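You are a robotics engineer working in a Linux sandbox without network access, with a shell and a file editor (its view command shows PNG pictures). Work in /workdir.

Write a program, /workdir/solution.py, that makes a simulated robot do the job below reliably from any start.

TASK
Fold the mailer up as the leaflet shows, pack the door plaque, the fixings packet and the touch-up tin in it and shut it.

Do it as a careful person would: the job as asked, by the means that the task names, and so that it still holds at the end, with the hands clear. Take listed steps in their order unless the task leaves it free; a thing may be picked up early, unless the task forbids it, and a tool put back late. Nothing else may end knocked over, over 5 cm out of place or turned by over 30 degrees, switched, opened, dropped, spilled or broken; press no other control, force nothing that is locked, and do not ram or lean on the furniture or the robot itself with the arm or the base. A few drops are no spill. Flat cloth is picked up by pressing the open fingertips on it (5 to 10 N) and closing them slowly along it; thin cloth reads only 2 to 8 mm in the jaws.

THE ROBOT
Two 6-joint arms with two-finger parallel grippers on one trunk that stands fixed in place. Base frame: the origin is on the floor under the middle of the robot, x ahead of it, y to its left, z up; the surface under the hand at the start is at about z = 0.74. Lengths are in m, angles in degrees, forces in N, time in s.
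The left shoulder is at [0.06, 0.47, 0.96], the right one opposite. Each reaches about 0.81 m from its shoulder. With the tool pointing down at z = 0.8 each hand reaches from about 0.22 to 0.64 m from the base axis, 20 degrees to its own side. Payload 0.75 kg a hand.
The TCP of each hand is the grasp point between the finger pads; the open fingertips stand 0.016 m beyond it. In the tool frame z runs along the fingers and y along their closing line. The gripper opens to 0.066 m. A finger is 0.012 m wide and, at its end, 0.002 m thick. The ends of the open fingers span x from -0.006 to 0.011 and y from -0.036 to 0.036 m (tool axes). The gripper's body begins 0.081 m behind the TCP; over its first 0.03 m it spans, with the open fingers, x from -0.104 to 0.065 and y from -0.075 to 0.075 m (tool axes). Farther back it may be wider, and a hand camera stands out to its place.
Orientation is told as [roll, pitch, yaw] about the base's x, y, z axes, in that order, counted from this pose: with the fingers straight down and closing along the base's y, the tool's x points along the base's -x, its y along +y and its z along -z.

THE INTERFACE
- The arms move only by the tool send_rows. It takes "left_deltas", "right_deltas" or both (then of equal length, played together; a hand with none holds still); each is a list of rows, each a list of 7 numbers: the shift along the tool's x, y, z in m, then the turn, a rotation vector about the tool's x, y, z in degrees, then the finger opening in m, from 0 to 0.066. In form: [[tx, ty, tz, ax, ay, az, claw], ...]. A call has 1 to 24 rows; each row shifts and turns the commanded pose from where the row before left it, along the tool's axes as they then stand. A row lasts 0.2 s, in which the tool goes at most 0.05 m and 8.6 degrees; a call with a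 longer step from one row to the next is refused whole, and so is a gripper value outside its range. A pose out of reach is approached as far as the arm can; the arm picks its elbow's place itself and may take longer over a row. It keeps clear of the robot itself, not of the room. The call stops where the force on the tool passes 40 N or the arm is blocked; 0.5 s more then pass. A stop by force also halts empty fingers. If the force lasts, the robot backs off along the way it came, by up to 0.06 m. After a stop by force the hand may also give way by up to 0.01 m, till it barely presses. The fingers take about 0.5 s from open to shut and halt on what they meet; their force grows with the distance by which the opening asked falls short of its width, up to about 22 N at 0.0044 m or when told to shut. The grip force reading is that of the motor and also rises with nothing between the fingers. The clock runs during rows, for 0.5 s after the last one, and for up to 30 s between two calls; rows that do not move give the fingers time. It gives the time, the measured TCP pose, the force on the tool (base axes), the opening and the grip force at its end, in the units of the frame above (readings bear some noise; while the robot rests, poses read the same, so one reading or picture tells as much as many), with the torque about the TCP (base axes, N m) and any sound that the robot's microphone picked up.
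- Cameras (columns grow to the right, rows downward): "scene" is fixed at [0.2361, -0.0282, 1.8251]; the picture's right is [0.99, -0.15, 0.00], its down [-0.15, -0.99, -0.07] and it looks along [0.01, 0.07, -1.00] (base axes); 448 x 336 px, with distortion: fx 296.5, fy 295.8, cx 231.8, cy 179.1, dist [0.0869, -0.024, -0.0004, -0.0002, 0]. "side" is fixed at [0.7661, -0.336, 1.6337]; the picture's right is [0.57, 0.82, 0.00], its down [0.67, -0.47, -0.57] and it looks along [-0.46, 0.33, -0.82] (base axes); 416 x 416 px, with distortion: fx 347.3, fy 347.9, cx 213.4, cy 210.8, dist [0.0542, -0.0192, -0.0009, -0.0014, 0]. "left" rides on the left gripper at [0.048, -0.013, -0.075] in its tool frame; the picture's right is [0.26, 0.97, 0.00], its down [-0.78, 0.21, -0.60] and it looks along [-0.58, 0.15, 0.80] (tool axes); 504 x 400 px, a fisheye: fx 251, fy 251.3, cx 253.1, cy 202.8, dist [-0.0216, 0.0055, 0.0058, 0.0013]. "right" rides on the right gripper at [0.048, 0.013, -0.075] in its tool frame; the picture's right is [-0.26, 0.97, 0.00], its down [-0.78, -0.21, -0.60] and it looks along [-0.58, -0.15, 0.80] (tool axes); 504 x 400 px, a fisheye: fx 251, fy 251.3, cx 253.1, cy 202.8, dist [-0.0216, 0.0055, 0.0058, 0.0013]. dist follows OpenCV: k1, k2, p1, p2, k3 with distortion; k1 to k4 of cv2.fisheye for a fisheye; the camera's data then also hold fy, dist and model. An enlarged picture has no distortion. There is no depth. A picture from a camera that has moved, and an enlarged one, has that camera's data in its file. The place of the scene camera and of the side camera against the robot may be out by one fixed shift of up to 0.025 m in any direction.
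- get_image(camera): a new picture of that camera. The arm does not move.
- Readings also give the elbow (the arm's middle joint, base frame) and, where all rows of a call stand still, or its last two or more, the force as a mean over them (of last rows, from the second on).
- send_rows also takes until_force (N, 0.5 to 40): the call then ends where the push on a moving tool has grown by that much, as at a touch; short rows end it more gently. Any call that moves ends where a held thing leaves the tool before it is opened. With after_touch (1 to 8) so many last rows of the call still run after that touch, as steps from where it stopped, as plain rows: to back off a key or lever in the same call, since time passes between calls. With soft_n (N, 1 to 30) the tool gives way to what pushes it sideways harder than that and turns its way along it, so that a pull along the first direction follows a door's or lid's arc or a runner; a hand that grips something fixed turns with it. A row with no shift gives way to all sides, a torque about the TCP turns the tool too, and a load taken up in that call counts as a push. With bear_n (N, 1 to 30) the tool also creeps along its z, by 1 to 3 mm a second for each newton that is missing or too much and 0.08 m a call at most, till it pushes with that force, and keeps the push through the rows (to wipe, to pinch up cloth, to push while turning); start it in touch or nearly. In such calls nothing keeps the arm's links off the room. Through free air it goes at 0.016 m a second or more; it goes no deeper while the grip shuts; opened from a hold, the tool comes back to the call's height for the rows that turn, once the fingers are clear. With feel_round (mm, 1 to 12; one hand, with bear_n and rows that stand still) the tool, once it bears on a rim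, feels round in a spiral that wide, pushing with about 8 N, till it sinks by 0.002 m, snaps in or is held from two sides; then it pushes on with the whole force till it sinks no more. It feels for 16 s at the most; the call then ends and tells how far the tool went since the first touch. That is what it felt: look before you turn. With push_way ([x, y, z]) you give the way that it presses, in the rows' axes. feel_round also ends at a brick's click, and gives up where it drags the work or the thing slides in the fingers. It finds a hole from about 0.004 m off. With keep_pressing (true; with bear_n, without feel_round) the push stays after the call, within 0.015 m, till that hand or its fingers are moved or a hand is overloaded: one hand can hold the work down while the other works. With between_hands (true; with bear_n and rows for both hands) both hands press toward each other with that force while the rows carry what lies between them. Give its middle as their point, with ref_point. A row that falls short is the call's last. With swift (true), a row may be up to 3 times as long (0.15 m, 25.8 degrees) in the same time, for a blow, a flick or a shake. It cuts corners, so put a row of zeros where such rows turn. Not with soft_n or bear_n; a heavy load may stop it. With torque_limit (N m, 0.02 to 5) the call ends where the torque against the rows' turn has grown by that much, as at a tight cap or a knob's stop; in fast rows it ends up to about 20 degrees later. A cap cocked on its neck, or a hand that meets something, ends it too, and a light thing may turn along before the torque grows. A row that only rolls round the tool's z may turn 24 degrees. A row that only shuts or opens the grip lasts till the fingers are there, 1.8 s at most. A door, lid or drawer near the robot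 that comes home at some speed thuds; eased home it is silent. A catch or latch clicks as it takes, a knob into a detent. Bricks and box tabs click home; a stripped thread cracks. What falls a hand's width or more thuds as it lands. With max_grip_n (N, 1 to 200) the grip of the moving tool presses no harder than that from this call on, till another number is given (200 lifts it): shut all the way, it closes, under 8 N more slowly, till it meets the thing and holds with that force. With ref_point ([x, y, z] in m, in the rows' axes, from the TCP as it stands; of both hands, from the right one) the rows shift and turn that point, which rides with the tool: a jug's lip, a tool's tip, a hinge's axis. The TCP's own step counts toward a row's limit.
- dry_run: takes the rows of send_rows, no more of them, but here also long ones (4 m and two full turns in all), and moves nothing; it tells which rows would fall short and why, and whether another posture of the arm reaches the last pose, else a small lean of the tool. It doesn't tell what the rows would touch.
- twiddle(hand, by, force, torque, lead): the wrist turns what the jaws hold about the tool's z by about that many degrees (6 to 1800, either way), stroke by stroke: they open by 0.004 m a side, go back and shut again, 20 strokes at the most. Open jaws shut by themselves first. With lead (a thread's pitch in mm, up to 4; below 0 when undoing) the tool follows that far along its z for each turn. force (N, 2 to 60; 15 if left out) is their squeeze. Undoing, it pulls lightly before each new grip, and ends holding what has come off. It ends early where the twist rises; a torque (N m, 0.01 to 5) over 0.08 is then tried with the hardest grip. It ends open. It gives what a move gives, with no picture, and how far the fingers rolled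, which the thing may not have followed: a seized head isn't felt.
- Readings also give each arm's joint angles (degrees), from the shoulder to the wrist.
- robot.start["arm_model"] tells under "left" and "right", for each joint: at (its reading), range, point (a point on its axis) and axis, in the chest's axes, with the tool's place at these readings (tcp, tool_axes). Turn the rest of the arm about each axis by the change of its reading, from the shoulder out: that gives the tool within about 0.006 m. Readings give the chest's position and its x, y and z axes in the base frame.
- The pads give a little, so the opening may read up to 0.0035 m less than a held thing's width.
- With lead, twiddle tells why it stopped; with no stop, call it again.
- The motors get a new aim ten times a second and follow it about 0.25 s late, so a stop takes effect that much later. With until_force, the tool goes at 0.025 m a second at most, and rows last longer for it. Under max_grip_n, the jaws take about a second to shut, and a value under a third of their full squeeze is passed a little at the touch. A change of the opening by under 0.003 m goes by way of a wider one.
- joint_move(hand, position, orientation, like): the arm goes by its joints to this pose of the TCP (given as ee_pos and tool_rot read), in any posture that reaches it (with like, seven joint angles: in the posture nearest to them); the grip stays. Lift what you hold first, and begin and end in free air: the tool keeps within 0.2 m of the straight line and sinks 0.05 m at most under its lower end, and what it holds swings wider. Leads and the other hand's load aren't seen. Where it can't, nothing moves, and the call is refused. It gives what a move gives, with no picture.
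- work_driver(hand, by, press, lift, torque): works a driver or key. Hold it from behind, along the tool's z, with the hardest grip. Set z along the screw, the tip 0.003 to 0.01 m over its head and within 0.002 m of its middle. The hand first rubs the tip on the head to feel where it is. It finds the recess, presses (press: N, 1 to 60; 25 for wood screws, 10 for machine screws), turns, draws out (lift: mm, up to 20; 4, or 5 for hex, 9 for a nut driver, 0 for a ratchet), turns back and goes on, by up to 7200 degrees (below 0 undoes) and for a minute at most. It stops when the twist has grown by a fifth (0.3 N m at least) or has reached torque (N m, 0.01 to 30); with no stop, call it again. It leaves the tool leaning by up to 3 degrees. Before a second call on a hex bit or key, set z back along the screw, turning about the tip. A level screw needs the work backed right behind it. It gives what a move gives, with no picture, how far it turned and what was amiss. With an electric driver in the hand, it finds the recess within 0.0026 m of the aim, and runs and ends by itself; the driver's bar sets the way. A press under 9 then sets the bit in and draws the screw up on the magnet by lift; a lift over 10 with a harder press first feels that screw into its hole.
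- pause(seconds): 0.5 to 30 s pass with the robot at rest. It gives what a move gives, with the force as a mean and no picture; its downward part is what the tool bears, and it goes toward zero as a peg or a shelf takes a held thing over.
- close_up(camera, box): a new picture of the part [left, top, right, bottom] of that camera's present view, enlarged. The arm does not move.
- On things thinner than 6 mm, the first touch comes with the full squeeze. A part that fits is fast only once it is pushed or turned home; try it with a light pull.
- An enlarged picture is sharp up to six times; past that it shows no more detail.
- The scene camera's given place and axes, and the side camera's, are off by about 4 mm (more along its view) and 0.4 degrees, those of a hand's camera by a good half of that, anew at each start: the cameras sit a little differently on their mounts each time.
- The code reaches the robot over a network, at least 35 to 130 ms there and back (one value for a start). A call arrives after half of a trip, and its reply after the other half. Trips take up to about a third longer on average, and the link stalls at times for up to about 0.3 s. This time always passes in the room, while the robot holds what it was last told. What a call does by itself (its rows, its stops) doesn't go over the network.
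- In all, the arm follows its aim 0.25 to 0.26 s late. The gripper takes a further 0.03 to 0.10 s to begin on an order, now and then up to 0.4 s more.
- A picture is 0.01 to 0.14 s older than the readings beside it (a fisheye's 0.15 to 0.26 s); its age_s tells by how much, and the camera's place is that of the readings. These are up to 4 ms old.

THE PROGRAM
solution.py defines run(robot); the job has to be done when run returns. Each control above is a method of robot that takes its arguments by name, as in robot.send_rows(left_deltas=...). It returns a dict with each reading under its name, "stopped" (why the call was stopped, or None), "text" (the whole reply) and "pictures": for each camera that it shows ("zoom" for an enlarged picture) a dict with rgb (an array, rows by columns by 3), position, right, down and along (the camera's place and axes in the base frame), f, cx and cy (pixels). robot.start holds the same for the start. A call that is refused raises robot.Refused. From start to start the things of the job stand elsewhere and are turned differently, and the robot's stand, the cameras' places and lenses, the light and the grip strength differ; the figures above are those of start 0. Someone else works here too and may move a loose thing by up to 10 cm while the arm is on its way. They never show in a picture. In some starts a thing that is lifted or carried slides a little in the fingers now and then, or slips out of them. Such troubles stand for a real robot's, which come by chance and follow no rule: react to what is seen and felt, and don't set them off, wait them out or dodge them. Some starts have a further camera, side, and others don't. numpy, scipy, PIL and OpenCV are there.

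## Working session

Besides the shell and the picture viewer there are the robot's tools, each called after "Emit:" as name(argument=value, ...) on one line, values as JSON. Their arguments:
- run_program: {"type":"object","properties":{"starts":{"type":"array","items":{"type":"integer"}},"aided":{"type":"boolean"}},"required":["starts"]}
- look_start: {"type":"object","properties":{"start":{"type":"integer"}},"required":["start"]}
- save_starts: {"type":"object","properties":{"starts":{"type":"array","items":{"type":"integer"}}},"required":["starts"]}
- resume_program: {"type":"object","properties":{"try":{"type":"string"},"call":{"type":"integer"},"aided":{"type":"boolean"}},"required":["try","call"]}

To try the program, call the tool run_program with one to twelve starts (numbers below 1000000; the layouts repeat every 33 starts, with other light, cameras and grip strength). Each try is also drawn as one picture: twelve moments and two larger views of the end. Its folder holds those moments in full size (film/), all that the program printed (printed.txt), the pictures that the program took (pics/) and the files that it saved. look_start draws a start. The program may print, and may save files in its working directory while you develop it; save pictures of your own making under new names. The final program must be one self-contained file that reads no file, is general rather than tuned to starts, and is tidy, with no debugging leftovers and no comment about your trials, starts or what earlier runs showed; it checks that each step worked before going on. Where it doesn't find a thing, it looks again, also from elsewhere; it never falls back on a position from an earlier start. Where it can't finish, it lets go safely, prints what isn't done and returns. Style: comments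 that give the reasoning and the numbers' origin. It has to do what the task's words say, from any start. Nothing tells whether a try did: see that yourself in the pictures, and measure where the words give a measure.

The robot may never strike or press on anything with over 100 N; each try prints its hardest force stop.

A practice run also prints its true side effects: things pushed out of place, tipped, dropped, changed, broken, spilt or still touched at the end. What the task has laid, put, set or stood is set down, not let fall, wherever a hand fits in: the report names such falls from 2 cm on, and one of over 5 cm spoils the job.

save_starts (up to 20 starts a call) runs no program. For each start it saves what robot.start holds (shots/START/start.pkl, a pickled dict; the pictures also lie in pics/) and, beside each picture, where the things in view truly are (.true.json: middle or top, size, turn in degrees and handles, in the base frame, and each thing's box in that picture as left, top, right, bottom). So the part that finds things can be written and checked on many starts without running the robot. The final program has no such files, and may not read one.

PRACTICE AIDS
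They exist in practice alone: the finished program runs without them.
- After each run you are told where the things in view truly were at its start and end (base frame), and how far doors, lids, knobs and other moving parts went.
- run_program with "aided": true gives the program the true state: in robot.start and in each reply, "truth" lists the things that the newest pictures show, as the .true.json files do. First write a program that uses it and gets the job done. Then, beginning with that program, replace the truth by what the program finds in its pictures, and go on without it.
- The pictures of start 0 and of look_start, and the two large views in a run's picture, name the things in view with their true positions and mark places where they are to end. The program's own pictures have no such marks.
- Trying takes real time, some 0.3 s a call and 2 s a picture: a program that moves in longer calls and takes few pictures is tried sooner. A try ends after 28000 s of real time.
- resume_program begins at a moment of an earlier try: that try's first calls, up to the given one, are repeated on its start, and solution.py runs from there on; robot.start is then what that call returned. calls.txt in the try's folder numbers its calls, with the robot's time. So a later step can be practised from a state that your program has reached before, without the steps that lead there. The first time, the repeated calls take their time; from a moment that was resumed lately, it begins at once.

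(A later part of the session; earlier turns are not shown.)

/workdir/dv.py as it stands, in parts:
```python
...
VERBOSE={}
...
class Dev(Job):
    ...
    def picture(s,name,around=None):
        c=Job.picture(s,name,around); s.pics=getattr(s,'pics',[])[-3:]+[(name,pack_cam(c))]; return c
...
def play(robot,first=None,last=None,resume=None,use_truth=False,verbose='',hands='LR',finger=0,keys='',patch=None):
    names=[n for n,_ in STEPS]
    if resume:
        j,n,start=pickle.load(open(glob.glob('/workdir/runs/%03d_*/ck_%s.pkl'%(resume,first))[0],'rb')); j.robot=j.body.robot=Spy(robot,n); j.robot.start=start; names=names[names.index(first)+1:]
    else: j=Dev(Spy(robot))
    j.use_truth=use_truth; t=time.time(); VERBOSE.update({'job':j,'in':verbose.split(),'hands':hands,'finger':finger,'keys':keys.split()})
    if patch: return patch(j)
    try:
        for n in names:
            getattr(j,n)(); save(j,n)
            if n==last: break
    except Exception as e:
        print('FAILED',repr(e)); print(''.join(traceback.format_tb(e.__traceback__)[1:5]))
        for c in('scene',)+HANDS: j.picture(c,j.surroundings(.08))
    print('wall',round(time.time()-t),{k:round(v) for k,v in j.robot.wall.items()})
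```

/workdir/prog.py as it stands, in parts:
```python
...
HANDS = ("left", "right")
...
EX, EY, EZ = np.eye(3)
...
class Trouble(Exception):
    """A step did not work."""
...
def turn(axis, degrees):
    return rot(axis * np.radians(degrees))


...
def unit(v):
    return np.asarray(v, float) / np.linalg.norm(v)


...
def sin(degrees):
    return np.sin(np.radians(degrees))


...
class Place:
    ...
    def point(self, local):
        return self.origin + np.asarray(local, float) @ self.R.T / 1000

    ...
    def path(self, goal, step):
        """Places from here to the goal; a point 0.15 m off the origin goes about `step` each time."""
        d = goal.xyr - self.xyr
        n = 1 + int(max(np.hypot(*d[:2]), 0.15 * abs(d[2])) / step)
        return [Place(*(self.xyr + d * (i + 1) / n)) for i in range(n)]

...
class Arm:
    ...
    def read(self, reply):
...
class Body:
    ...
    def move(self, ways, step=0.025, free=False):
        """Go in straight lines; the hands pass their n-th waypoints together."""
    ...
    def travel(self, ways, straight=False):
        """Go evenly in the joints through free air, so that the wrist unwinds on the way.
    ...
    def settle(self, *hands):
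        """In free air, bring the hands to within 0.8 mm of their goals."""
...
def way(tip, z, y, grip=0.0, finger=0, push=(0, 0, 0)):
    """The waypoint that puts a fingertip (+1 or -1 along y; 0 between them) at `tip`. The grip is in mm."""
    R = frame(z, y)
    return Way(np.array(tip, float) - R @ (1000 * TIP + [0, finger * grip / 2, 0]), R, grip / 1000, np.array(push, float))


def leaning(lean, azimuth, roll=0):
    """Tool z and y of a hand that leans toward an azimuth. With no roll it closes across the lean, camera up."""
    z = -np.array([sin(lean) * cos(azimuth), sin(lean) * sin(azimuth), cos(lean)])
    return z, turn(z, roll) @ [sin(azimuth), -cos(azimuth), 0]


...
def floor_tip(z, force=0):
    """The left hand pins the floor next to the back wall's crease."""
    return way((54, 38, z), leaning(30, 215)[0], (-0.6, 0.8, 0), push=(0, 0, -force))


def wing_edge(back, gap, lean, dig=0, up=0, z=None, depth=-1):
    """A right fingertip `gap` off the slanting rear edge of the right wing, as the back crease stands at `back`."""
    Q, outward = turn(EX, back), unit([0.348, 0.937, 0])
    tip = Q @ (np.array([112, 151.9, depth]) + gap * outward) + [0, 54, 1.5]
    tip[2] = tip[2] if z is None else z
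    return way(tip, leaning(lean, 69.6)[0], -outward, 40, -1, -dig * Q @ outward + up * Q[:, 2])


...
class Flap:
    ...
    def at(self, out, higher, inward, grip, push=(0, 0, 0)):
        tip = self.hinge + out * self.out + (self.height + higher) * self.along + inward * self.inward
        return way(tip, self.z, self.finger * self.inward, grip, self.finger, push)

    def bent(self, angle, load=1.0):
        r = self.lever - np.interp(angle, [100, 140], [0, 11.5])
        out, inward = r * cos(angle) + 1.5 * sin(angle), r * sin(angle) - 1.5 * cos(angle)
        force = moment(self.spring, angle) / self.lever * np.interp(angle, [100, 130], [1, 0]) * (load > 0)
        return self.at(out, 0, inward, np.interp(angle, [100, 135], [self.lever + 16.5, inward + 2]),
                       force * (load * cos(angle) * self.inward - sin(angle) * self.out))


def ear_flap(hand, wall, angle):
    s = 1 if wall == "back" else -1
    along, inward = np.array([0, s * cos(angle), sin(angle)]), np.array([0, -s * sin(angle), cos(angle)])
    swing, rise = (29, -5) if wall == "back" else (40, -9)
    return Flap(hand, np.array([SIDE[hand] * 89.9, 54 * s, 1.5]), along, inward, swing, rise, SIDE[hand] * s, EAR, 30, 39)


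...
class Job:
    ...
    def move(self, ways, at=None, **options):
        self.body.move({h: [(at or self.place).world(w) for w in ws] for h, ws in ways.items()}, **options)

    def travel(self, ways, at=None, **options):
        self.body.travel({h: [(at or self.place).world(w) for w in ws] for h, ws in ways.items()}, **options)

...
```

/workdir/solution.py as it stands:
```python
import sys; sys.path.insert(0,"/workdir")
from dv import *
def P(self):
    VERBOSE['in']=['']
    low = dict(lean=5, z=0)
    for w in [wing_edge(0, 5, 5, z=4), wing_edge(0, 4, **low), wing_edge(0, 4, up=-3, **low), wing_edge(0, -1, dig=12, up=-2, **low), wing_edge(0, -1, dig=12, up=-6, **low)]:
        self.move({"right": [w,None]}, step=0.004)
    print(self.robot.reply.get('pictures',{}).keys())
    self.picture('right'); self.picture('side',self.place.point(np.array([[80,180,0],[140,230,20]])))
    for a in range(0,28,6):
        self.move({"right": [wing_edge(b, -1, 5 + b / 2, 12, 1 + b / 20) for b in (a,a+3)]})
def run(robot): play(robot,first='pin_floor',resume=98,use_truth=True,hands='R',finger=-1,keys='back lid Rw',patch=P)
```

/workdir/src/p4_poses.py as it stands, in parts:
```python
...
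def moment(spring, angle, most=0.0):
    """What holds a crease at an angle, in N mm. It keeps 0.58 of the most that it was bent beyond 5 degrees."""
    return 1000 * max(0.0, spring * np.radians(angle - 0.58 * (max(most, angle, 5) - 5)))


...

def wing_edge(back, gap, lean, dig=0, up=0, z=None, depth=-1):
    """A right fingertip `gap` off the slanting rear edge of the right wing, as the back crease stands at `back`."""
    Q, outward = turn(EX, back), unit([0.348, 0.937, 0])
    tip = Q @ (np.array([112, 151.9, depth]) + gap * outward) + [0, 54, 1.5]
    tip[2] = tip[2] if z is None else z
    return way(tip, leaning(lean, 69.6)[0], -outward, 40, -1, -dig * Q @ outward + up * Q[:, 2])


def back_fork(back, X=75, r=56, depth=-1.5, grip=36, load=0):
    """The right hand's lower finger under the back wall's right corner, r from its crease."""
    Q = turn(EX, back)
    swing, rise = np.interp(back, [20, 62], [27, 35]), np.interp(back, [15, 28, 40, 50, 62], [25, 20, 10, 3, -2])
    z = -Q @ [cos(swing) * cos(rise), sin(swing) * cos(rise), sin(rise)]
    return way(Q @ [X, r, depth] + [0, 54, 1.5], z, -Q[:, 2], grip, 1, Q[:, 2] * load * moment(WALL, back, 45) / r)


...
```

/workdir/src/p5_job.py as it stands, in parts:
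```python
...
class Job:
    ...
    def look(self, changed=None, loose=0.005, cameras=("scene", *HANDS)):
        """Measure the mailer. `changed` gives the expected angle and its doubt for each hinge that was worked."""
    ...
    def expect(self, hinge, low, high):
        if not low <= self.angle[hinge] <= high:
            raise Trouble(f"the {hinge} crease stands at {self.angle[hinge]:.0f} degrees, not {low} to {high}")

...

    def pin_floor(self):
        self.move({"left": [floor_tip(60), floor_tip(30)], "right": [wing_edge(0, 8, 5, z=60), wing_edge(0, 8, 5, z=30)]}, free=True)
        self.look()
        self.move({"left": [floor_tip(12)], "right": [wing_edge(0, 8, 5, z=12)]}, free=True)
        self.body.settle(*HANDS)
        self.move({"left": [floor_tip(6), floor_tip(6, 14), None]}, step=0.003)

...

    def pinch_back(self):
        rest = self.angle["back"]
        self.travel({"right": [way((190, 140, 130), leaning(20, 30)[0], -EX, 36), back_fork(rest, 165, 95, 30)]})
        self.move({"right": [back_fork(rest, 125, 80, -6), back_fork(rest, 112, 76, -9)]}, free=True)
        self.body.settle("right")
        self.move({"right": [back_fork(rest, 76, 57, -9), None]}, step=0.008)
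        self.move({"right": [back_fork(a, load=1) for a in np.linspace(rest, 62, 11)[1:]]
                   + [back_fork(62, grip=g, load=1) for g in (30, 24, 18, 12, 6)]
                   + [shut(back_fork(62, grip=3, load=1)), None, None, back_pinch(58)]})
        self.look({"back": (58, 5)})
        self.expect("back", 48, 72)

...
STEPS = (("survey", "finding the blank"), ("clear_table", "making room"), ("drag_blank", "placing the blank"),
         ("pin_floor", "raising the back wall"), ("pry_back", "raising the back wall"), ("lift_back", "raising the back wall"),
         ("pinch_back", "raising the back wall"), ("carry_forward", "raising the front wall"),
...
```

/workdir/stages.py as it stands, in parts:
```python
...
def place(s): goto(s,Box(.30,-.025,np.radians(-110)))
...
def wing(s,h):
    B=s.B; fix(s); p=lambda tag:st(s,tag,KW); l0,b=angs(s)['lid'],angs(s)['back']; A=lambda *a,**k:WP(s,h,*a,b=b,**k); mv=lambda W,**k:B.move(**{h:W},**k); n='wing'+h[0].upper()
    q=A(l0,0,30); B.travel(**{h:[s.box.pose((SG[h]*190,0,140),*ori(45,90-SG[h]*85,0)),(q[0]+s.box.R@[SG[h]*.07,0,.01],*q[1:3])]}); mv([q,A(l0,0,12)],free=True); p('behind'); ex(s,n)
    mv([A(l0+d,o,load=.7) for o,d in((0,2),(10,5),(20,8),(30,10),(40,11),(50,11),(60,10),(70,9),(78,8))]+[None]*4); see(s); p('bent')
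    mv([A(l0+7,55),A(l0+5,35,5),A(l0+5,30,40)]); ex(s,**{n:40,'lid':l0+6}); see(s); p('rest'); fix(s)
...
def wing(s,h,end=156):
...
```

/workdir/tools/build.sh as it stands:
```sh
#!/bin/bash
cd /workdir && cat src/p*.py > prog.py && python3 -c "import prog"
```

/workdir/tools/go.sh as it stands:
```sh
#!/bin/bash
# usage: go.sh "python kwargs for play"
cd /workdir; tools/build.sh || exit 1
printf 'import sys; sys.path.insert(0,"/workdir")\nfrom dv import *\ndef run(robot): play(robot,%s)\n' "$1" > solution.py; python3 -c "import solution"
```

Emit:
resume_program(try="098_start27", call=64, aided=true)

```text
start 27: the program ran to its end; ended at 98 s after 12 calls; force stops 0; side effects: mailer is still touched; picture: runs/099_start27/film.png
truly, at the start (base frame, m): mailer middle [0.324, -0.002, 0.741], turned -87.0 degrees; door plaque middle [0.3, 0.336, 0.748], turned 127.0 degrees; mailer inside top [0.328, -0.002, 0.743], turned -87.0 degrees; fixings packet middle [0.381, -0.291, 0.748], turned 132.0 degrees; touch-up tin middle [0.486, -0.314, 0.748], turned -162.0 degrees; mailer left back ear middle [0.403, 0.116, 0.741], turned to 0.0 degrees (shut 90.0, open 0.0); mailer left lid wing middle [0.49, 0.112, 0.741], turned to 0.0 degrees (shut 90.0, open 0.0); mailer left outer wall middle [0.317, 0.124, 0.741], turned to -0.0 degrees (shut 90.0, open 0.0); mailer left wall top middle [0.316, 0.16, 0.741], turned to 0.0 degrees (shut 90.0, open 0.0); mailer back wall middle [0.41, 0.002, 0.741], turned to -0.0 degrees (shut 90.0, open 0.0); mailer left inner wall middle [0.314, 0.195, 0.741], turned to 0.0 degrees (shut 90.0, open 0.0); mailer lid middle [0.495, 0.006, 0.741], turned to -0.0 degrees (shut 90.0, open 0.0);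 mailer left front ear middle [0.233, 0.107, 0.741], turned to -0.0 degrees (shut 90.0, open 0.0); mailer tuck flap middle [0.576, 0.011, 0.741], turned to -0.0 degrees (shut 90.0, open 0.0); mailer front wall middle [0.238, -0.006, 0.741], turned to 0.0 degrees (shut 90.0, open 0.0); mailer right back ear middle [0.414, -0.111, 0.741], turned to 0.0 degrees (shut 90.0, open 0.0)
truly, at the end (base frame, m): mailer middle [0.302, -0.03, 0.741], turned -110.0 degrees; door plaque middle [0.3, 0.336, 0.748], turned 127.0 degrees; mailer inside top [0.306, -0.031, 0.743], turned -110.0 degrees; fixings packet middle [0.388, -0.445, 0.748], turned -119.0 degrees; touch-up tin middle [0.495, -0.368, 0.748], turned 177.0 degrees; mailer back wall middle [0.383, -0.06, 0.742], turned to 0.9 degrees (shut 90.0, open 0.0); mailer right back ear middle [0.342, -0.166, 0.742], turned to 0.1 degrees (shut 90.0, open 0.0); mailer right lid wing middle [0.426, -0.188, 0.742], turned to -0.4 degrees (shut 90.0, open 0.0); mailer right outer wall middle [0.258, -0.148, 0.742], turned to 0.1 degrees (shut 90.0, open 0.0); mailer right wall top middle [0.246, -0.182, 0.742], turned to 0.2 degrees (shut 90.0, open 0.0); mailer lid middle [0.463, -0.089, 0.742], turned to -1.4 degrees (shut 90.0, open 0.0); mailer front wall middle [0.221, 0.0, 0.742], turned to 0.1 degrees (shut 90.0, open 0.0); mailer right front ear middle [0.183, -0.107, 0.742], turned to 0.0 degrees (shut 90.0, open 0.0); mailer right inner wall middle [0.234, -0.215, 0.742], turned to -0.0 degrees (shut 90.0, open 0.0); mailer tuck flap middle [0.539, -0.117, 0.742], turned to 0.3 degrees (shut 90.0, open 0.0); mailer left back ear middle [0.421, 0.048, 0.742], turned to 0.1 degrees (shut 90.0, open 0.0)
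truly, parts that move: mailer left back ear turns from 90 (shut) to 0 (open) degrees: 0 at the start, 0 to 0.1 on the way, 0.1 at the end; mailer left lid wing turns from 90 (shut) to 0 (open) degrees: 0 at the start, 0 to 0 on the way, 0 at the end; mailer left outer wall turns from 90 (shut) to 0 (open) degrees: -0 at the start, -0 to -0 on the way, -0 at the end; mailer left wall top turns from 90 (shut) to 0 (open) degrees: 0 at the start, 0 to 0.2 on the way, 0.2 at the end; mailer back wall turns from 90 (shut) to 0 (open) degrees: -0 at the start, -0 to 7.9 on the way, 0.9 at the end; mailer left inner wall turns from 90 (shut) to 0 (open) degrees: 0 at the start, 0 to 0 on the way, 0 at the end; mailer lid turns from 90 (shut) to 0 (open) degrees: -0 at the start, -1.4 to 9.8 on the way, -1.4 at the end; mailer left front ear turns from 90 (shut) to 0 (open) degrees: -0 at the start, -0 to 0.1 on the way, 0.1 at the end
     87s R[115.3 210.9   2.7] e[2,0,-1] g39.8 F[-2,2,4] Rw=0 back=0 lid=-0 
     88s R[115.5 209.8   0.1] e[2,0,0] g39.8 F[6,-5,8] Rw=0 back=0 lid=-0 
     89s R[115.5 209.9   0.1] e[2,0,0] g39.7 F[4,-2,14] Rw=0 back=0 lid=-0 
     91s R[113.2 204.7   0.3] e[1,-1,0] g42.3 F[-1,18,6] Rw=0 back=0 lid=-0 
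     92s R[113.  204.4   0.4] e[1,-1,0] g42.0 F[8,11,17] Rw=-0 back=0 lid=-0 
dict_keys([])
     94s R[112.4 204.1   8.2] e[0,-2,0] g42.0 F[7,9,-8] Rw=1.2 back=2 lid=1.3 
     95s R[112.1 202.3  23.9] e[0,-2,0] g41.9 F[6,8,-6] Rw=4.1 back=4.8 lid=5.7 
     96s R[112.1 198.9  39.2] e[0,-2,0] g42.0 F[7,8,-6] Rw=6.8 back=7.9 lid=9.8 
     97s R[103.8 181.1  55.1] e[-8,-14,1] g39.8 F[0,-1,-6] back=1 Rw=-0.4 lid=-1.4 
     98s R[101.9 170.3  65.7] e[-9,-18,-3] g39.8 F[-4,2,-8] back=0.9 Rw=-0.4 lid=-1.4
```

```bash
cd /workdir; cat > /tmp/x1.py <<'E'
import sys; sys.path.insert(0,"/workdir")
from dv import *
def lid_tip(z, force=0):
    return way((-50, 172, z), *leaning(30, 215, 0), push=(0, 0, -force))
def wing_end(a, gap, lean, dig=0, up=0, z=None, depth=-1):
    Q=turn(-EY,a); tip=Q@[55.3+gap,0,depth]+[82,181,1.5]
    tip[2]=tip[2] if z is None else z
    return way(tip, leaning(lean,0)[0], -EX, 40, -1, Q@[-dig,0,up])
def P(self):
    self.move({"left":[floor_tip(6),floor_tip(30),lid_tip(30),lid_tip(14)],"right":[wing_edge(0,8,5,z=30),wing_end(0,8,10,z=30),wing_end(0,8,10,z=12)]},free=True)
    self.body.settle(*HANDS)
    self.move({"left":[lid_tip(6),lid_tip(6,14),None]},step=.003)
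    VERBOSE['in']=['']
    for k in range(3):
        self.move({"right": [wing_end(0,5,10,z=4),wing_end(0,4,10,z=0),wing_end(0,4,10,up=-3,z=0),None]}, step=0.004)
        self.move({"right": [wing_end(0,-2,10,10,-3,z=0),None]}, step=0.004)
        self.move({"right": [wing_end(a,-2,10,10,a/14) for a in (0,6,12,18,22)]})
        self.move({"right": [wing_end(a,-2,10,a/3,a/28) for a in (17,12)]+[wing_end(9,10,10)]})
def run(robot): play(robot,first='pin_floor',resume=98,use_truth=True,hands='R',finger=-1,keys='back lid Rw',patch=P)
E
cp /tmp/x1.py solution.py
```

```text
(no output)
```

Emit:
resume_program(try="098_start27", call=64, aided=true)

```text
start 27: the program ran to its end; ended at 117 s after 17 calls; force stops 0; side effects: mailer lid is still touched; picture: runs/100_start27/film.png
truly, at the start (base frame, m): mailer middle [0.324, -0.002, 0.741], turned -87.0 degrees; door plaque middle [0.3, 0.336, 0.748], turned 127.0 degrees; mailer inside top [0.328, -0.002, 0.743], turned -87.0 degrees; fixings packet middle [0.381, -0.291, 0.748], turned 132.0 degrees; touch-up tin middle [0.486, -0.314, 0.748], turned -162.0 degrees; mailer left back ear middle [0.403, 0.116, 0.741], turned to 0.0 degrees (shut 90.0, open 0.0); mailer left lid wing middle [0.49, 0.112, 0.741], turned to 0.0 degrees (shut 90.0, open 0.0); mailer left outer wall middle [0.317, 0.124, 0.741], turned to -0.0 degrees (shut 90.0, open 0.0); mailer left wall top middle [0.316, 0.16, 0.741], turned to 0.0 degrees (shut 90.0, open 0.0); mailer back wall middle [0.41, 0.002, 0.741], turned to -0.0 degrees (shut 90.0, open 0.0); mailer left inner wall middle [0.314, 0.195, 0.741], turned to 0.0 degrees (shut 90.0, open 0.0); mailer lid middle [0.495, 0.006, 0.741],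 turned to -0.0 degrees (shut 90.0, open 0.0); mailer left front ear middle [0.233, 0.107, 0.741], turned to -0.0 degrees (shut 90.0, open 0.0); mailer tuck flap middle [0.576, 0.011, 0.741], turned to -0.0 degrees (shut 90.0, open 0.0); mailer front wall middle [0.238, -0.006, 0.741], turned to 0.0 degrees (shut 90.0, open 0.0); mailer right back ear middle [0.414, -0.111, 0.741], turned to 0.0 degrees (shut 90.0, open 0.0)
truly, at the end (base frame, m): mailer middle [0.301, -0.028, 0.742], turned -110.0 degrees; door plaque middle [0.3, 0.336, 0.748], turned 127.0 degrees; mailer inside top [0.305, -0.029, 0.743], turned -110.0 degrees; fixings packet middle [0.388, -0.445, 0.748], turned -119.0 degrees; touch-up tin middle [0.495, -0.368, 0.748], turned 177.0 degrees; mailer right lid wing middle [0.428, -0.184, 0.748], turned to 14.7 degrees (shut 90.0, open 0.0); mailer left lid wing middle [0.498, 0.015, 0.742], turned to 0.3 degrees (shut 90.0, open 0.0); mailer lid middle [0.463, -0.085, 0.741], turned to 0.0 degrees (shut 90.0, open 0.0); mailer tuck flap middle [0.539, -0.113, 0.742], turned to 0.2 degrees (shut 90.0, open 0.0); mailer back wall middle [0.383, -0.057, 0.741], turned to -0.1 degrees (shut 90.0, open 0.0); mailer left back ear middle [0.42, 0.051, 0.742], turned to 0.2 degrees (shut 90.0, open 0.0); mailer right back ear middle [0.343, -0.163, 0.742], turned to 0.1 degrees (shut 90.0, open 0.0); mailer left outer wall middle [0.344, 0.091, 0.742], turned to 0.0 degrees (shut 90.0, open 0.0); mailer right outer wall middle [0.259, -0.146, 0.742], turned to 0.1 degrees (shut 90.0, open 0.0); mailer right wall top middle [0.247, -0.18, 0.742], turned to 0.1 degrees (shut 90.0, open 0.0); mailer right inner wall middle [0.235, -0.213, 0.742], turned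 to -0.0 degrees (shut 90.0, open 0.0)
truly, parts that move: mailer left back ear turns from 90 (shut) to 0 (open) degrees: 0 at the start, 0 to 0.2 on the way, 0.2 at the end; mailer left lid wing turns from 90 (shut) to 0 (open) degrees: 0 at the start, 0 to 0.3 on the way, 0.3 at the end; mailer left outer wall turns from 90 (shut) to 0 (open) degrees: -0 at the start, -0 to -0 on the way, 0 at the end; mailer left wall top turns from 90 (shut) to 0 (open) degrees: 0 at the start, 0 to 0.2 on the way, 0.2 at the end; mailer back wall turns from 90 (shut) to 0 (open) degrees: -0 at the start, -0.1 to -0 on the way, -0.1 at the end; mailer left inner wall turns from 90 (shut) to 0 (open) degrees: 0 at the start, 0 to 0 on the way, 0 at the end; mailer lid turns from 90 (shut) to 0 (open) degrees: -0 at the start, -0 to 0.1 on the way, 0 at the end; mailer left front ear turns from 90 (shut) to 0 (open) degrees: -0 at the start, -0 to -0 on the way, -0 at the end
     98s R[137.2 183.7   0.2] e[-4,3,0] g39.8 F[-2,2,9] Rw=0 lid=0 back=-0.1 
     100s R[132.2 184.2   0.4] e[-4,3,1] g42.2 F[26,-9,9] Rw=-0 lid=0.1 back=-0.1 
     102s R[126.9 184.5  24.2] e[-5,3,4] g41.2 F[10,0,-7] Rw=25.2 lid=0.1 back=-0.1 
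     103s R[147.  182.8  11.2] e[0,2,1] g40.2 F[-12,9,-7] Rw=6.8 lid=0.1 back=-0.1 
     105s R[138.3 183.2   0.2] e[-3,2,0] g39.7 F[1,2,11] Rw=6.8 lid=0.1 back=-0.1 
     107s R[129.8 182.9   0.5] e[-6,2,1] g41.8 F[24,-11,5] Rw=6.2 lid=0 back=-0.1 
     108s R[122.1 183.5  25.3] e[-9,2,5] g40.4 F[4,2,-9] Rw=33.3 lid=0.1 back=-0.1 
     110s R[146.6 183.1  11.1] e[0,2,1] g39.9 F[-11,7,-6] Rw=13 lid=0.1 back=-0.1 
     112s R[138.2 183.3   0.2] e[-3,2,0] g39.7 F[-2,2,11] Rw=11.5 lid=0 back=-0.1 
     113s R[127.5 182.4   1.2] e[-8,1,2] g41.6 F[22,-10,5] Rw=11.7 lid=0 back=-0.1 
     115s R[120.1 181.   25.2] e[-11,0,5] g40.1 F[3,1,-10] Rw=35.7 lid=0.1 back=-0.1 
     117s R[146.3 181.5  10.5] e[0,1,0] g39.9 F[-11,9,-7] Rw=14.7 lid=0 back=-0.1
```

```bash
cd /workdir; python3 - <<'E'
s=open('src/p4_poses.py').read()
a=s.index('def wing_edge('); b=s.index('def back_fork(')
s=s[:a]+'''def lid_tip(z, force=0):
    """The left hand pins the lid, in line with the push on the right wing."""
    return way((-50, 176, z), *leaning(30, 215), push=(0, 0, -force))


def wing_end(wing, gap, dig=0, up=0, z=None):
    """A right fingertip `gap` off the outer edge of the right wing; it pushes `dig` N into that edge."""
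    Q = turn(-EY, wing)
    tip = Q @ [55.3 + gap, 0, -1] + [82, 179, 1.5]
    tip[2] = tip[2] if z is None else z
    return way(tip, leaning(10, 0)[0], -EX, 40, -1, Q @ [-dig, 0, up])


def wing_edge(back, gap, lean, up=0, z=None, depth=-1):
    """A right fingertip `gap` off the slanting rear edge of that wing, as the back crease stands at `back`."""
    Q, outward = turn(EX, back), unit([0.348, 0.937, 0])
    tip = Q @ (np.array([110, 152.6, depth]) + gap * outward) + [0, 54, 1.5]
    tip[2] = tip[2] if z is None else z
    return way(tip, leaning(lean, 69.6)[0], -outward, 40, -1, up * Q[:, 2])


'''+s[b:]
open('src/p4_poses.py','w').write(s)
s=open('src/p5_job.py').read()
a=s.index('    def pin_floor('); b=s.index('    def pinch_back(')
s=s[:a]+'''    def pry_wing(self):
        """No finger fits under flat card. Lift the light right wing by friction on its edge, till its crease keeps a gap."""
        self.move({"left": [lid_tip(60), lid_tip(30)], "right": [wing_end(0, 9, z=60), wing_end(0, 9, z=30)]}, free=True)
        self.look()
        self.move({"left": [lid_tip(14)], "right": [wing_end(0, 9, z=12)]}, free=True)
        self.body.settle(*HANDS)
        self.move({"left": [lid_tip(6), lid_tip(6, 14), None]}, step=0.003)
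        for _ in range(5):
            self.move({"right": [wing_end(0, 9, z=4), wing_end(0, 8, z=0), wing_end(0, 8, up=-3, z=0), None]}, step=0.004)
            self.move({"right": [wing_end(0, -2, 9, -3, z=0), None]}, step=0.004)
            self.move({"right": [wing_end(a, -2, 9, a / 14) for a in (0, 7, 14, 21, 27)]})
            self.move({"right": [wing_end(a, -2, a / 4, a / 28) for a in (21, 15)] + [wing_end(12, 12)]})
            self.look({"right wing": (9, 5)})
            if self.angle["right wing"] > 6:
                return
        raise Trouble("the wing does not come off the table")

    def lift_back(self):
        """Slip a finger under the wing and lift the lid and the back wall, far enough for the hand to fork the wall."""
        def under(a, most=0):
            return wing_edge(a, -7, 38, depth=-3, up=moment(0.4, a, most) / 145)

        self.move({"left": [lid_tip(6), lid_tip(30), floor_tip(30), floor_tip(12)],
                   "right": [wing_end(12, 14, z=35), wing_edge(0, 14, 25, z=30), wing_edge(0, 12, 35, z=20), wing_edge(0, 12, 35, z=10)]}, free=True)
        self.body.settle(*HANDS)
        self.move({"left": [floor_tip(6), floor_tip(6, 14), None]}, step=0.003)
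        self.move({"right": [wing_edge(0, 9, 35, z=1), wing_edge(0, 9, 35, -3, z=1), None, wing_edge(0, -8, 35, -2, z=1), None]}, step=0.006)
        self.move({"right": [under(a) for a in range(4, 71, 4)] + [None] * 10})
        self.move({"right": [under(a, 70) for a in range(66, 33, -4)] + [wing_edge(33, 25, 38, depth=-8), wing_edge(36, 50, 34)]})
        self.look({"back": (23, 7), "lid": (10, 5), "right wing": (10, 5)})
        self.expect("back", 16, 45)

'''+s[b:]
s=s.replace('("pin_floor", "raising the back wall"), ("pry_back", "raising the back wall"),','("pry_wing", "raising the back wall"),')
open('src/p5_job.py','w').write(s)
E
tools/go.sh "use_truth=True,last='hand_over',verbose='pry_wing lift_back',hands='R',finger=-1,keys='back lid Rw'"
```

```text
(no output)
```

Emit:
run_program(starts=[27,3], aided=true)

```text
start 27: the program ran to its end; ended at 198 s after 130 calls; force stops 2, the hardest at 40 N; side effects: mailer back is still touched; mailer lid is still touched; picture: runs/101_start27/film.png
truly, at the start (base frame, m): mailer middle [0.324, -0.002, 0.741], turned -87.0 degrees; door plaque middle [0.3, 0.336, 0.748], turned 127.0 degrees; mailer inside top [0.328, -0.002, 0.743], turned -87.0 degrees; fixings packet middle [0.381, -0.291, 0.748], turned 132.0 degrees; touch-up tin middle [0.486, -0.314, 0.748], turned -162.0 degrees; mailer left back ear middle [0.403, 0.116, 0.741], turned to 0.0 degrees (shut 90.0, open 0.0); mailer left lid wing middle [0.49, 0.112, 0.741], turned to 0.0 degrees (shut 90.0, open 0.0); mailer left outer wall middle [0.317, 0.124, 0.741], turned to -0.0 degrees (shut 90.0, open 0.0); mailer left wall top middle [0.316, 0.16, 0.741], turned to 0.0 degrees (shut 90.0, open 0.0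); mailer back wall middle [0.41, 0.002, 0.741], turned to -0.0 degrees (shut 90.0, open 0.0); mailer left inner wall middle [0.314, 0.195, 0.741], turned to 0.0 degrees (shut 90.0, open 0.0); mailer lid middle [0.495, 0.006, 0.741], turned to -0.0 degrees (shut 90.0, open 0.0); mailer left front ear middle [0.233, 0.107, 0.741], turned to -0.0 degrees (shut 90.0, open 0.0); mailer tuck flap middle [0.576, 0.011, 0.741], turned to -0.0 degrees (shut 90.0, open 0.0); mailer front wall middle [0.238, -0.006, 0.741], turned to 0.0 degrees (shut 90.0, open 0.0); mailer right back ear middle [0.414, -0.111, 0.741], turned to 0.0 degrees (shut 90.0, open 0.0)
truly, at the end (base frame, m): mailer middle [0.396, 0.0, 0.741], turned -97.0 degrees; door plaque middle [0.3, 0.336, 0.748], turned 127.0 degrees; mailer inside top [0.4, -0.001, 0.743], turned -97.0 degrees; fixings packet middle [0.389, -0.445, 0.748], turned -120.0 degrees; touch-up tin middle [0.493, -0.366, 0.748], turned 175.0 degrees; mailer right back ear middle [0.433, -0.12, 0.773], turned to -1.2 degrees (shut 90.0, open 0.0); mailer right lid wing middle [0.431, -0.111, 0.859], turned to 1.7 degrees (shut 90.0, open 0.0); mailer right outer wall middle [0.38, -0.125, 0.742], turned to 0.8 degrees (shut 90.0, open 0.0); mailer back wall middle [0.447, -0.007, 0.774], turned to 93.6 degrees (shut 90.0, open 0.0); mailer left front ear middle [0.358, 0.119, 0.773], turned to 8.4 degrees (shut 90.0, open 0.0); mailer right wall top middle [0.375, -0.161, 0.742], turned to 0.0 degrees (shut 90.0, open 0.0); mailer lid middle [0.445, -0.006, 0.859], turned to -3.0 degrees (shut 90.0, open 0.0); mailer left inner wall middle [0.421, 0.195, 0.743], turned to 1.1 degrees (shut 90.0, open 0.0); mailer right front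 ear middle [0.32, -0.104, 0.772], turned to -13.0 degrees (shut 90.0, open 0.0); mailer left wall top middle [0.416, 0.161, 0.742], turned to 1.2 degrees (shut 90.0, open 0.0); mailer left outer wall middle [0.412, 0.125, 0.742], turned to 0.0 degrees (shut 90.0, open 0.0)
truly, parts that move: mailer left back ear turns from 90 (shut) to 0 (open) degrees: 0 at the start, 0 to 0.2 on the way, 0.2 at the end; mailer left lid wing turns from 90 (shut) to 0 (open) degrees: 0 at the start, 0 to 0.2 on the way, 0.2 at the end; mailer left outer wall turns from 90 (shut) to 0 (open) degrees: -0 at the start, -6.8 to 1.2 on the way, 0 at the end; mailer left wall top turns from 90 (shut) to 0 (open) degrees: 0 at the start, 0 to 3.8 on the way, 1.2 at the end; mailer back wall turns from 90 (shut) to 0 (open) degrees: -0 at the start, -0.1 to 94.3 on the way, 93.6 at the end; mailer left inner wall turns from 90 (shut) to 0 (open) degrees: 0 at the start, 0 to 1.2 on the way, 1.1 at the end; mailer lid turns from 90 (shut) to 0 (open) degrees: -0 at the start, -3 to 9.7 on the way, -3 at the end; mailer left front ear turns from 90 (shut) to 0 (open) degrees: -0 at the start, -31.7 to 27.1 on the way, 8.4 at the end
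lid=0 back=-0.1 
    pry_wing:1375 92s R[146.5 179.3  16.4] e[-1,0,2] g40.2 F[-12,9,-7] Rw=10.7 lid=0 back=-0.1 
#11 pry_wing:1376 92s moved[0,1,1] err[ 0.1  0.6 -0. ] Rw=11(+0) sup[312,337]
== pry_wing 71
    lift_back:1386 98s R[112.6 218.8  20. ] e[-1,1,10] g40.2 F[12,-14,4] Rw=10.7 back=-0.1 lid=0 
    lift_back:1386 99s R[111.8 220.5  10.4] e[-2,2,0] g40.2 F[9,-10,5] Rw=10.7 back=-0.1 lid=0 
    lift_back:1389 104s R[115.1 218.3   7.2] e[1,0,-3] g40.2 F[1,-1,4] Rw=10.7 back=0 lid=0 
    lift_back:1390 106s R[108.4 203.5   1.7] e[1,4,1] g39.9 F[-11,18,-4] Rw=10.7 back=0 lid=0 
    lift_back:1391 112s R[109.7 112.4 136. ] e[2,1,0] g40.2 F[-10,12,-2] Rw=20.7 back=56.7 lid=9.7 
    lift_back:1391 113s R[109.7 112.2 136.1] e[2,1,0] g40.2 F[-8,12,-4] Rw=20.7 back=56.8 lid=9.7 
    lift_back:1392 116s R[126.4 215.8 117.9] e[-1,0,0] g40.0 F[-1,0,-6] back=24.4 Rw=11.3 lid=0.5 
#12 lift_back:1393 116s moved[0,0,0] err[-0.7  0.4 -0.1] back=24(-1) Rw=11(+0) lid=0(+1) sup[333,382]
== lift_back 84
#13 pinch_back:1405 135s moved[0,0,0] err[-0.   0.5 -0. ] Rw=2(+8) back=56(+0) sup[206,257]
== pinch_back 95
#14 carry_forward:1414 142s moved[3,-6,1] err[ 0.4 -0.1 -0.1] back=55(+1) sup[304,322]
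== carry_forward 100
#15 crease_front:1427 159s moved[1,-2,0] err[ 0.3  0.1 -0.1] TILT1 back=55(+0) front=29(-1) sup[256,275]
== crease_front 108
#16 raise_front:1444 179s moved[1,4,-1] err[ 0.4 -0.4 -0.1] front=86(-8) back=90(+0) Rfe=-13(+9) Lfe=-13(+1) sup[212,241]
== raise_front 117
   >> fold_ear:1457 187.9 ['stopped in row 10 (left hand): the force on the tool passed its limit at 40 N (the readings are from after the']
   >> fold_ear:1457 189.0 ['stopped in row 3 (left hand): the force on the tool passed its limit at 40 N (the readings are from after the ']
#17 fold_ear:1460 197s moved[2,5,0] err[ 0.1 -1.1  0. ] Lfe=8(+79) sup[302,507]
FAILED Trouble('the left front ear crease stands at 8 degrees, not 70 to 115')
  File "/workdir/prog.py", line 1504, in left_side
    self.fold_ear("left", "front", via=[way((-120, -70, 140), *leaning(25, 190, 50), 40)])
    ~~~~~~~~~~~~~^^^^^^^^^^^^^^^^^^^^^^^^^^^^^^^^^^^^^^^^^^^^^^^^^^^^^^^^^^^^^^^^^^^^^^^^^
  File "/workdir/prog.py", line 1461, in fold_ear
    self.expect(name, 70, 115)
    ~~~~~~~~~~~^^^^^^^^^^^^^^^
  File "/workdir/prog.py", line 1134, in expect
    raise Trouble(f"the {hinge} crease stands at {self.angle[hinge]:.0f} degrees, not {low} to {high}")

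wall 337 {'send_rows': 224, 'close_up': 18, 'get_image': 74, 'pause': 10}

start 3: the program ran to its end; ended at 267 s after 178 calls; force stops 0; side effects: mailer left side is still touched; mailer left inner is still touched; picture: runs/101_start3/film.png
truly, at the start (base frame, m): mailer middle [0.31, -0.024, 0.741], turned -67.0 degrees; door plaque middle [0.455, 0.358, 0.748], turned -46.0 degrees; mailer inside top [0.313, -0.023, 0.743], turned -67.0 degrees; fixings packet middle [0.566, -0.276, 0.748], turned -33.0 degrees; touch-up tin middle [0.415, -0.314, 0.748], turned -36.0 degrees; mailer right inner wall middle [0.387, -0.206, 0.741], turned to 0.0 degrees (shut 90.0, open 0.0); mailer right wall top middle [0.373, -0.173, 0.741], turned to 0.0 degrees (shut 90.0, open 0.0); mailer right outer wall middle [0.359, -0.14, 0.741], turned to -0.0 degrees (shut 90.0, open 0.0); mailer right front ear middle [0.276, -0.162, 0.741], turned to -0.0 degrees (shut 90.0, open 0.0); mailer right back ear middle [0.432, -0.096, 0.741], turned to 0.0 degrees (shut 90.0, open 0.0); mailer left outer wall middle [0.261, 0.092, 0.741], turned to -0.0 degrees (shut 90.0, open 0.0); mailer front wall middle [0.23, -0.058, 0.741], turned to 0.0 degrees (shut 90.0, open 0.0); mailer left wall top middle [0.247, 0.125, 0.741], turned to 0.0 degrees (shut 90.0, open 0.0); mailer right lid wing middle [0.509, -0.055, 0.741], turned to 0.0 degrees (shut 90.0, open 0.0); mailer left back ear middle [0.344, 0.114, 0.741], turned to 0.0 degrees (shut 90.0, open 0.0); mailer back wall middle [0.39, 0.009, 0.741], turned to -0.0 degrees (shut 90.0, open 0.0)
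truly, at the end (base frame, m): mailer middle [0.386, 0.004, 0.742], turned -86.0 degrees; door plaque middle [0.304, 0.362, 0.748], turned -91.0 degrees; mailer inside top [0.39, 0.004, 0.743], turned -86.0 degrees; fixings packet middle [0.499, -0.36, 0.748], turned 1.0 degrees; touch-up tin middle [0.4, -0.438, 0.748], turned -57.0 degrees; mailer left inner wall middle [0.38, 0.091, 0.776], turned to 101.3 degrees (shut 90.0, open 0.0); mailer left outer wall middle [0.38, 0.097, 0.774], turned to 89.8 degrees (shut 90.0, open 0.0); mailer left wall top middle [0.38, 0.094, 0.807], turned to 79.0 degrees (shut 90.0, open 0.0); mailer left front ear middle [0.346, 0.092, 0.775], turned to 89.5 degrees (shut 90.0, open 0.0); mailer left back ear middle [0.413, 0.096, 0.774], turned to 89.5 degrees (shut 90.0, open 0.0); mailer right lid wing middle [0.46, -0.097, 0.859], turned to 2.8 degrees (shut 90.0, open 0.0); mailer left lid wing middle [0.447, 0.114, 0.858], turned to 0.2 degrees (shut 90.0, open 0.0); mailer front wall middle [0.328, 0.0, 0.774], turned to 82.8 degrees (shut 90.0, open 0.0); mailer back wall middle [0.442, 0.007, 0.774], turned to 85.2 degrees (shut 90.0, open 0.0); mailer right back ear middle [0.45, -0.106, 0.774], turned to 0.2 degrees (shut 90.0, open 0.0); mailer right inner wall middle [0.399, -0.193, 0.744], turned to -0.0 degrees (shut 90.0, open 0.0)
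truly, parts that move: mailer right inner wall turns from 90 (shut) to 0 (open) degrees: 0 at the start, 0 to 0 on the way, -0 at the end; mailer right wall top turns from 90 (shut) to 0 (open) degrees: 0 at the start, 0 to 0.2 on the way, 0.1 at the end; mailer right outer wall turns from 90 (shut) to 0 (open) degrees: -0 at the start, -0 to 1.8 on the way, 0.8 at the end; mailer right front ear turns from 90 (shut) to 0 (open) degrees: -0 at the start, -34.1 to 0.5 on the way, -10.2 at the end; mailer right back ear turns from 90 (shut) to 0 (open) degrees: 0 at the start, 0 to 1.4 on the way, 0.2 at the end; mailer left outer wall turns from 90 (shut) to 0 (open) degrees: -0 at the start, -0 to 90.5 on the way, 89.8 at the end; mailer front wall turns from 90 (shut) to 0 (open) degrees: 0 at the start, 0 to 150.4 on the way, 82.8 at the end; mailer left wall top turns from 90 (shut) to 0 (open) degrees: 0 at the start, 0 to 83.5 on the way, 79 at the end
] Rw=-0 lid=0 back=-0 
    pry_wing:1374 113s R[129.4 179.6  24.1] e[-1,0,0] g41.6 F[12,-3,-7] Rw=25.2 lid=0 back=-0 
    pry_wing:1375 115s R[145.6 180.8  15.3] e[-2,2,1] g39.9 F[-10,8,-8] Rw=8.6 lid=0 back=-0 
#16 pry_wing:1376 115s moved[0,0,0] err[-0.5  0.2  0.1] Rw=9(+0) sup[271,284]
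== pry_wing 87
    lift_back:1386 121s R[111.6 219.8   9. ] e[-2,2,-1] g39.9 F[0,-1,5] Rw=8.6 back=-0.1 lid=0 
    lift_back:1389 126s R[115.2 217.9   9.6] e[1,0,0] g39.9 F[-6,6,-7] Rw=8.6 back=0 lid=0 
    lift_back:1390 128s R[108.9 202.7   1.4] e[2,3,0] g40.2 F[-13,18,-8] Rw=8.6 back=0.1 lid=0 
    lift_back:1391 133s R[108.6 111.5 137. ] e[1,0,1] g40.2 F[-12,14,-4] Rw=18.7 back=57.4 lid=9.8 
    lift_back:1391 135s R[108.6 111.3 137.1] e[1,-1,1] g40.2 F[-11,13,-4] Rw=18.7 back=57.7 lid=9.4 
    lift_back:1392 138s R[128.3 215.5 117. ] e[1,0,-1] g39.8 F[-1,-1,-8] back=25 Rw=9.5 lid=0.6 
#17 lift_back:1393 138s moved[-1,-1,0] err[-0.1  0.1 -0. ] back=25(-0) Rw=10(+0) lid=1(+1) sup[347,380]
== lift_back 99
#18 pinch_back:1405 156s moved[-1,0,0] err[-0.4  0.1  0.1] back=56(-0) sup[203,232]
== pinch_back 110
#19 carry_forward:1414 164s moved[2,-7,0] err[ 0.   0.2 -0.1] back=52(+1) sup[279,297]
== carry_forward 115
#20 crease_front:1427 181s moved[-1,-3,-1] err[ 0.   0.1 -0. ] back=52(+1) front=30(-1) sup[278,296]
== crease_front 123
#21 raise_front:1444 200s moved[0,2,-2] err[-0.7 -0.2 -0. ] front=86(+0) back=86(-0) Rfe=-14(+0) Lfe=-14(+2) sup[275,350]
== raise_front 132
#22 fold_ear:1460 216s moved[3,-1,2] err[-0.8 -0.4 -0. ] Lfe=87(+0) sup[316,378]
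#23 fold_ear:1460 229s moved[0,0,0] err[-0.1 -0.1  0. ] Lbe=90(-0) sup[364,416]
#24 hook_side:1472 239s moved[3,-4,1] err[-0.2 -0.2 -0. ] TILT1 Li=6(-1) Lt=7(-2) Lo=10(+3) lid=1(-1) sup[270,311]
   >> roll_side:1483 245.9 ['stopped in row 11 (left hand): the held thing left the tool; the commanded pose is now the measured one']
#25 roll_side:1484 247s moved[-1,0,0] err[-0.5 -0.6  0.2] Li=101(+12) Lo=89(+0) Lt=73(+2) sup[174,230]
== left_side 159
#26 click_side:1493 251s moved[-1,1,0] err[-0.3  0.  -0.1] Li=108(-7) sup[179,240]
   >> click_side:1497 253.5 ['heard: click, click']
#27 click_side:1501 256s moved[0,0,0] err[-0.  -0.2 -0. ] Li=101(-1) Lt=79(+4) sup[178,244]
#28 hand_over:1516 262s moved[1,-5,1] err[-0.6  0.3  0.1] TILT1 front=83(-1) back=88(+0) sup[300,429]
#29 slide:1524 266s moved[-3,-1,-1] err[-0.7 -0.4  0.1]  sup[258,356]
== hand_over 178
wall 467 {'send_rows': 323, 'close_up': 26, 'get_image': 91, 'pause': 12}
```

```bash
cd /workdir; ls runs/101_start27/pics | tail -14; tail -16 runs/101_start27/calls.txt; cat tools/mont.py; cat /tmp/e1.py; sed -n 1,70p dry2.py
```

```text
142_right.json
142_right.png
151_zoom.json
151_zoom.png
152_left.json
152_left.png
153_right.json
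153_right.png
154_zoom.json
154_zoom.png
155_left.json
155_left.png
156_right.json
156_right.png
115 178.9 s close_up
116 179.0 s get_image
117 179.2 s get_image
118 183.8 s send_rows
119 185.4 s send_rows
120 187.9 s send_rows
121 189.0 s send_rows
122 191.7 s send_rows
123 194.2 s pause
124 196.8 s send_rows
125 196.9 s close_up
126 197.0 s get_image
127 197.1 s get_image
128 197.6 s close_up
129 197.7 s get_image
130 197.7 s get_image
import sys
from PIL import Image, ImageDraw
# mont.py out cols scale files...
out,cols,sc=sys.argv[1],int(sys.argv[2]),float(sys.argv[3]); fs=sys.argv[4:]
ims=[Image.open(f).convert('RGB') for f in fs]
ims=[im.resize((int(im.width*sc),int(im.height*sc)),Image.LANCZOS) for im in ims]
w=max(i.width for i in ims);h=max(i.height for i in ims)
W=Image.new('RGB',(w*min(cols,len(ims)),h*((len(ims)+cols-1)//cols)))
for i,(im,f) in enumerate(zip(ims,fs)):
    ImageDraw.Draw(im).text((3,3),f.split('/')[-1][:-4],fill=(255,255,0)); W.paste(im,(w*(i%cols),h*(i//cols)))
W.save(out)
import sys; sys.path.insert(0,'/workdir')
from dry2 import *
j=Dry(); j.stand_back(); j.place=Place(.33,.05,-1.4); j.drag_blank(); j.low=[]
for n in 'pin_floor pry_back lift_back pinch_back carry_forward crease_front raise_front left_side hand_over right_side crease_tuck right_wing'.split(): getattr(j,n)()
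L=np.vstack(j.low)
for x in np.arange(.2,.64,.04):
    m=abs(L[:,0]-x)<.03
    if m.any(): print(round(x,2),round(L[m,1].min(),3),round(L[m,1].max(),3))
j.card=True
for n in 'left_wing bring_lid_forward shut_lid'.split(): getattr(j,n)()
print(j.rows,j.calls,j.looks)
"""dry run of the program's steps: clearances along every move"""
import sys,pickle,inspect,os; sys.path.insert(0,'/workdir'); os.environ['OPENBLAS_NUM_THREADS']='1'
import chk, prog
from prog import *
from scipy.spatial import cKDTree
np.set_printoptions(precision=0,suppress=True,linewidth=200)
OLD={'front':'front','back':'back','lid':'lid','tuck':'tuck'}
for h,n in(('left','L'),('right','R')):
    for a,b in(('outer','outer'),('top','top'),('inner','inner'),('back ear','earB'),('front ear','earF'),('wing','wing')): OLD[f'{h} {a}']=b+n
class OB:
    def __init__(s,p): s.o,s.R=p.origin,p.R
class Dry(Job):
    thr=4; card=False
    def __init__(s,start=chk.START):
        Job.__init__(s,type('R',(),dict(start=start))()); B=s.body; s.low=[]; s.rows=0; s.calls=0; s.looks=0; s.snaps=[]
        B.pause=lambda t:None; B.settle=lambda *h:None; B.send=s.send
    def send(s,plan,free=False):
        worst={}; n=len(next(iter(plan.values()))); s.rows+=n; s.calls+=1+(n-1)//24; s.body.clicks+=1; ang={OLD[k]:v for k,v in s.angle.items()}
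        for i in range(n):
            P={}; M={}
            for h in plan:
                a=s.arm[h]; a.sense=np.clip(a.sense+(plan[h][i][0]-a.goal_q)/np.radians(.3),-1,1); a.goal_q,a.grip,a.push=plan[h][i]; a.q=a.goal_q; a.opening=a.grip
            for h,a in s.arm.items():
                g=a.goal; W=chk.handpts(h,g.p,g.R,g.grip); P[h]=W*1000
                if h in plan:
                    m,_=chk.margins(OB(s.place),h,g[:3],[ang] if s.card else [],skip=('floor',)); d=np.degrees(a.goal_q); m.pop('ftable')
                    m.update(shoulder=(66-d[1])*2,elbow=d[2]-35,wrist=min(abs(d[4])-8,120-d[4])*2,roll=172-abs(d[5]),leaf=(0.6-(W[:,0]-.3*(W[:,2]-TABLE))[W[:,1]>-.25].max(initial=0))*1000)
                    J=a.nominal(a.goal_q)[2]; Fr=np.linalg.solve(J@J.T+1e-4*np.eye(6),J@(-a.sense*[.5,3.4,3.7,.3,.3,.05]))[3:]-a.push; m['force']=42-np.linalg.norm(Fr)
                    M.update({h[0].upper()+k:v for k,v in m.items()}); s.low.append(W[W[:,2]<TABLE+.022][::5])
            M['hands']=cKDTree(P['left']).query(P['right'])[0].min()-8
            for k,v in M.items():
                if v<worst.get(k,(s.thr,))[0]: worst[k]=(v,i)
        O=s.place.point(np.vstack(outlines(folded(s.angle)))); s.low.append(O[O[:,2]<TABLE+.02])
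        f=[x for x in inspect.stack() if x.filename.endswith('prog.py') and x.function not in('move','travel','<lambda>')]
        if worst: print(f'{f[0].function}:{f[0].lineno} n={n}' if f else '',' '.join(f'{k}={v:.0f}@{i}' for k,(v,i) in sorted(worst.items(),key=lambda kv:kv[1])[:7]))
    def look(s,changed=None,**k): s.looks+=1; s.angle=dict(s.angle,**{k:a for k,(a,_) in (changed or {}).items()})
    def look_widely(s,*a): s.looks+=1
    def snap(s):
        s.snaps.append(({h:s.place.local(chk.handpts(h,*a.goal[:3])) for h,a in s.arm.items()},{OLD[k]:v for k,v in s.angle.items()}))
```

```bash
cd /workdir; cat > /tmp/x1.py <<'E'
import sys; sys.path.insert(0,"/workdir")
from dv import *
def P(self):
    VERBOSE['in']=['']
    hand,wall='left','front'; via=[way((-120, -70, 140), *leaning(25, 190, 50), 40)]
    name, flap = f"{hand} {wall} ear", ear_flap(hand, wall, self.angle[wall])
    start = min(self.angle.get(name, 0), 0); behind = 39 * sin(start) - 16
    self.travel({hand: via + [flap.at(100, 50, -10, 40)]})
    self.move({hand: [flap.at(95, 40, -10, 40), flap.at(70, 15, behind - 2, 40), flap.at(42, 0, behind, 40)]}, free=True)
    self.picture('left'); self.picture('side',self.place.point(np.array([[-250,-200,0],[0,0,120]])))
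    A=np.linspace(start + 10, 120, 13)
    for k in range(0,8,2):
        self.move({hand: [flap.bent(a) for a in A[k:k+2]]}); a=self.arm[hand]; print(A[k+1],np.degrees(a.q),np.degrees(a.goal_q),self.robot.reply['left_elbow'])
    self.picture('left'); self.picture('side',self.place.point(np.array([[-250,-200,0],[0,0,120]])))
def run(robot): play(robot,first='raise_front',resume=101,use_truth=True,hands='L',finger=1,keys='front Lfe',patch=P)
E
cp /tmp/x1.py solution.py
python3 - <<'E'
s=open('/workdir/dv.py').read()
s=s.replace("glob.glob('/workdir/runs/%03d_*/ck_%s.pkl'%(resume,first))[0]","glob.glob('/workdir/runs/%s*/ck_%s.pkl'%(resume if isinstance(resume,str) else '%03d_'%resume,first))[0]")
open('/workdir/dv.py','w').write(s)
E
sed -i "s/resume=101/resume='101_start27'/" solution.py
```

```text
(no output)
```

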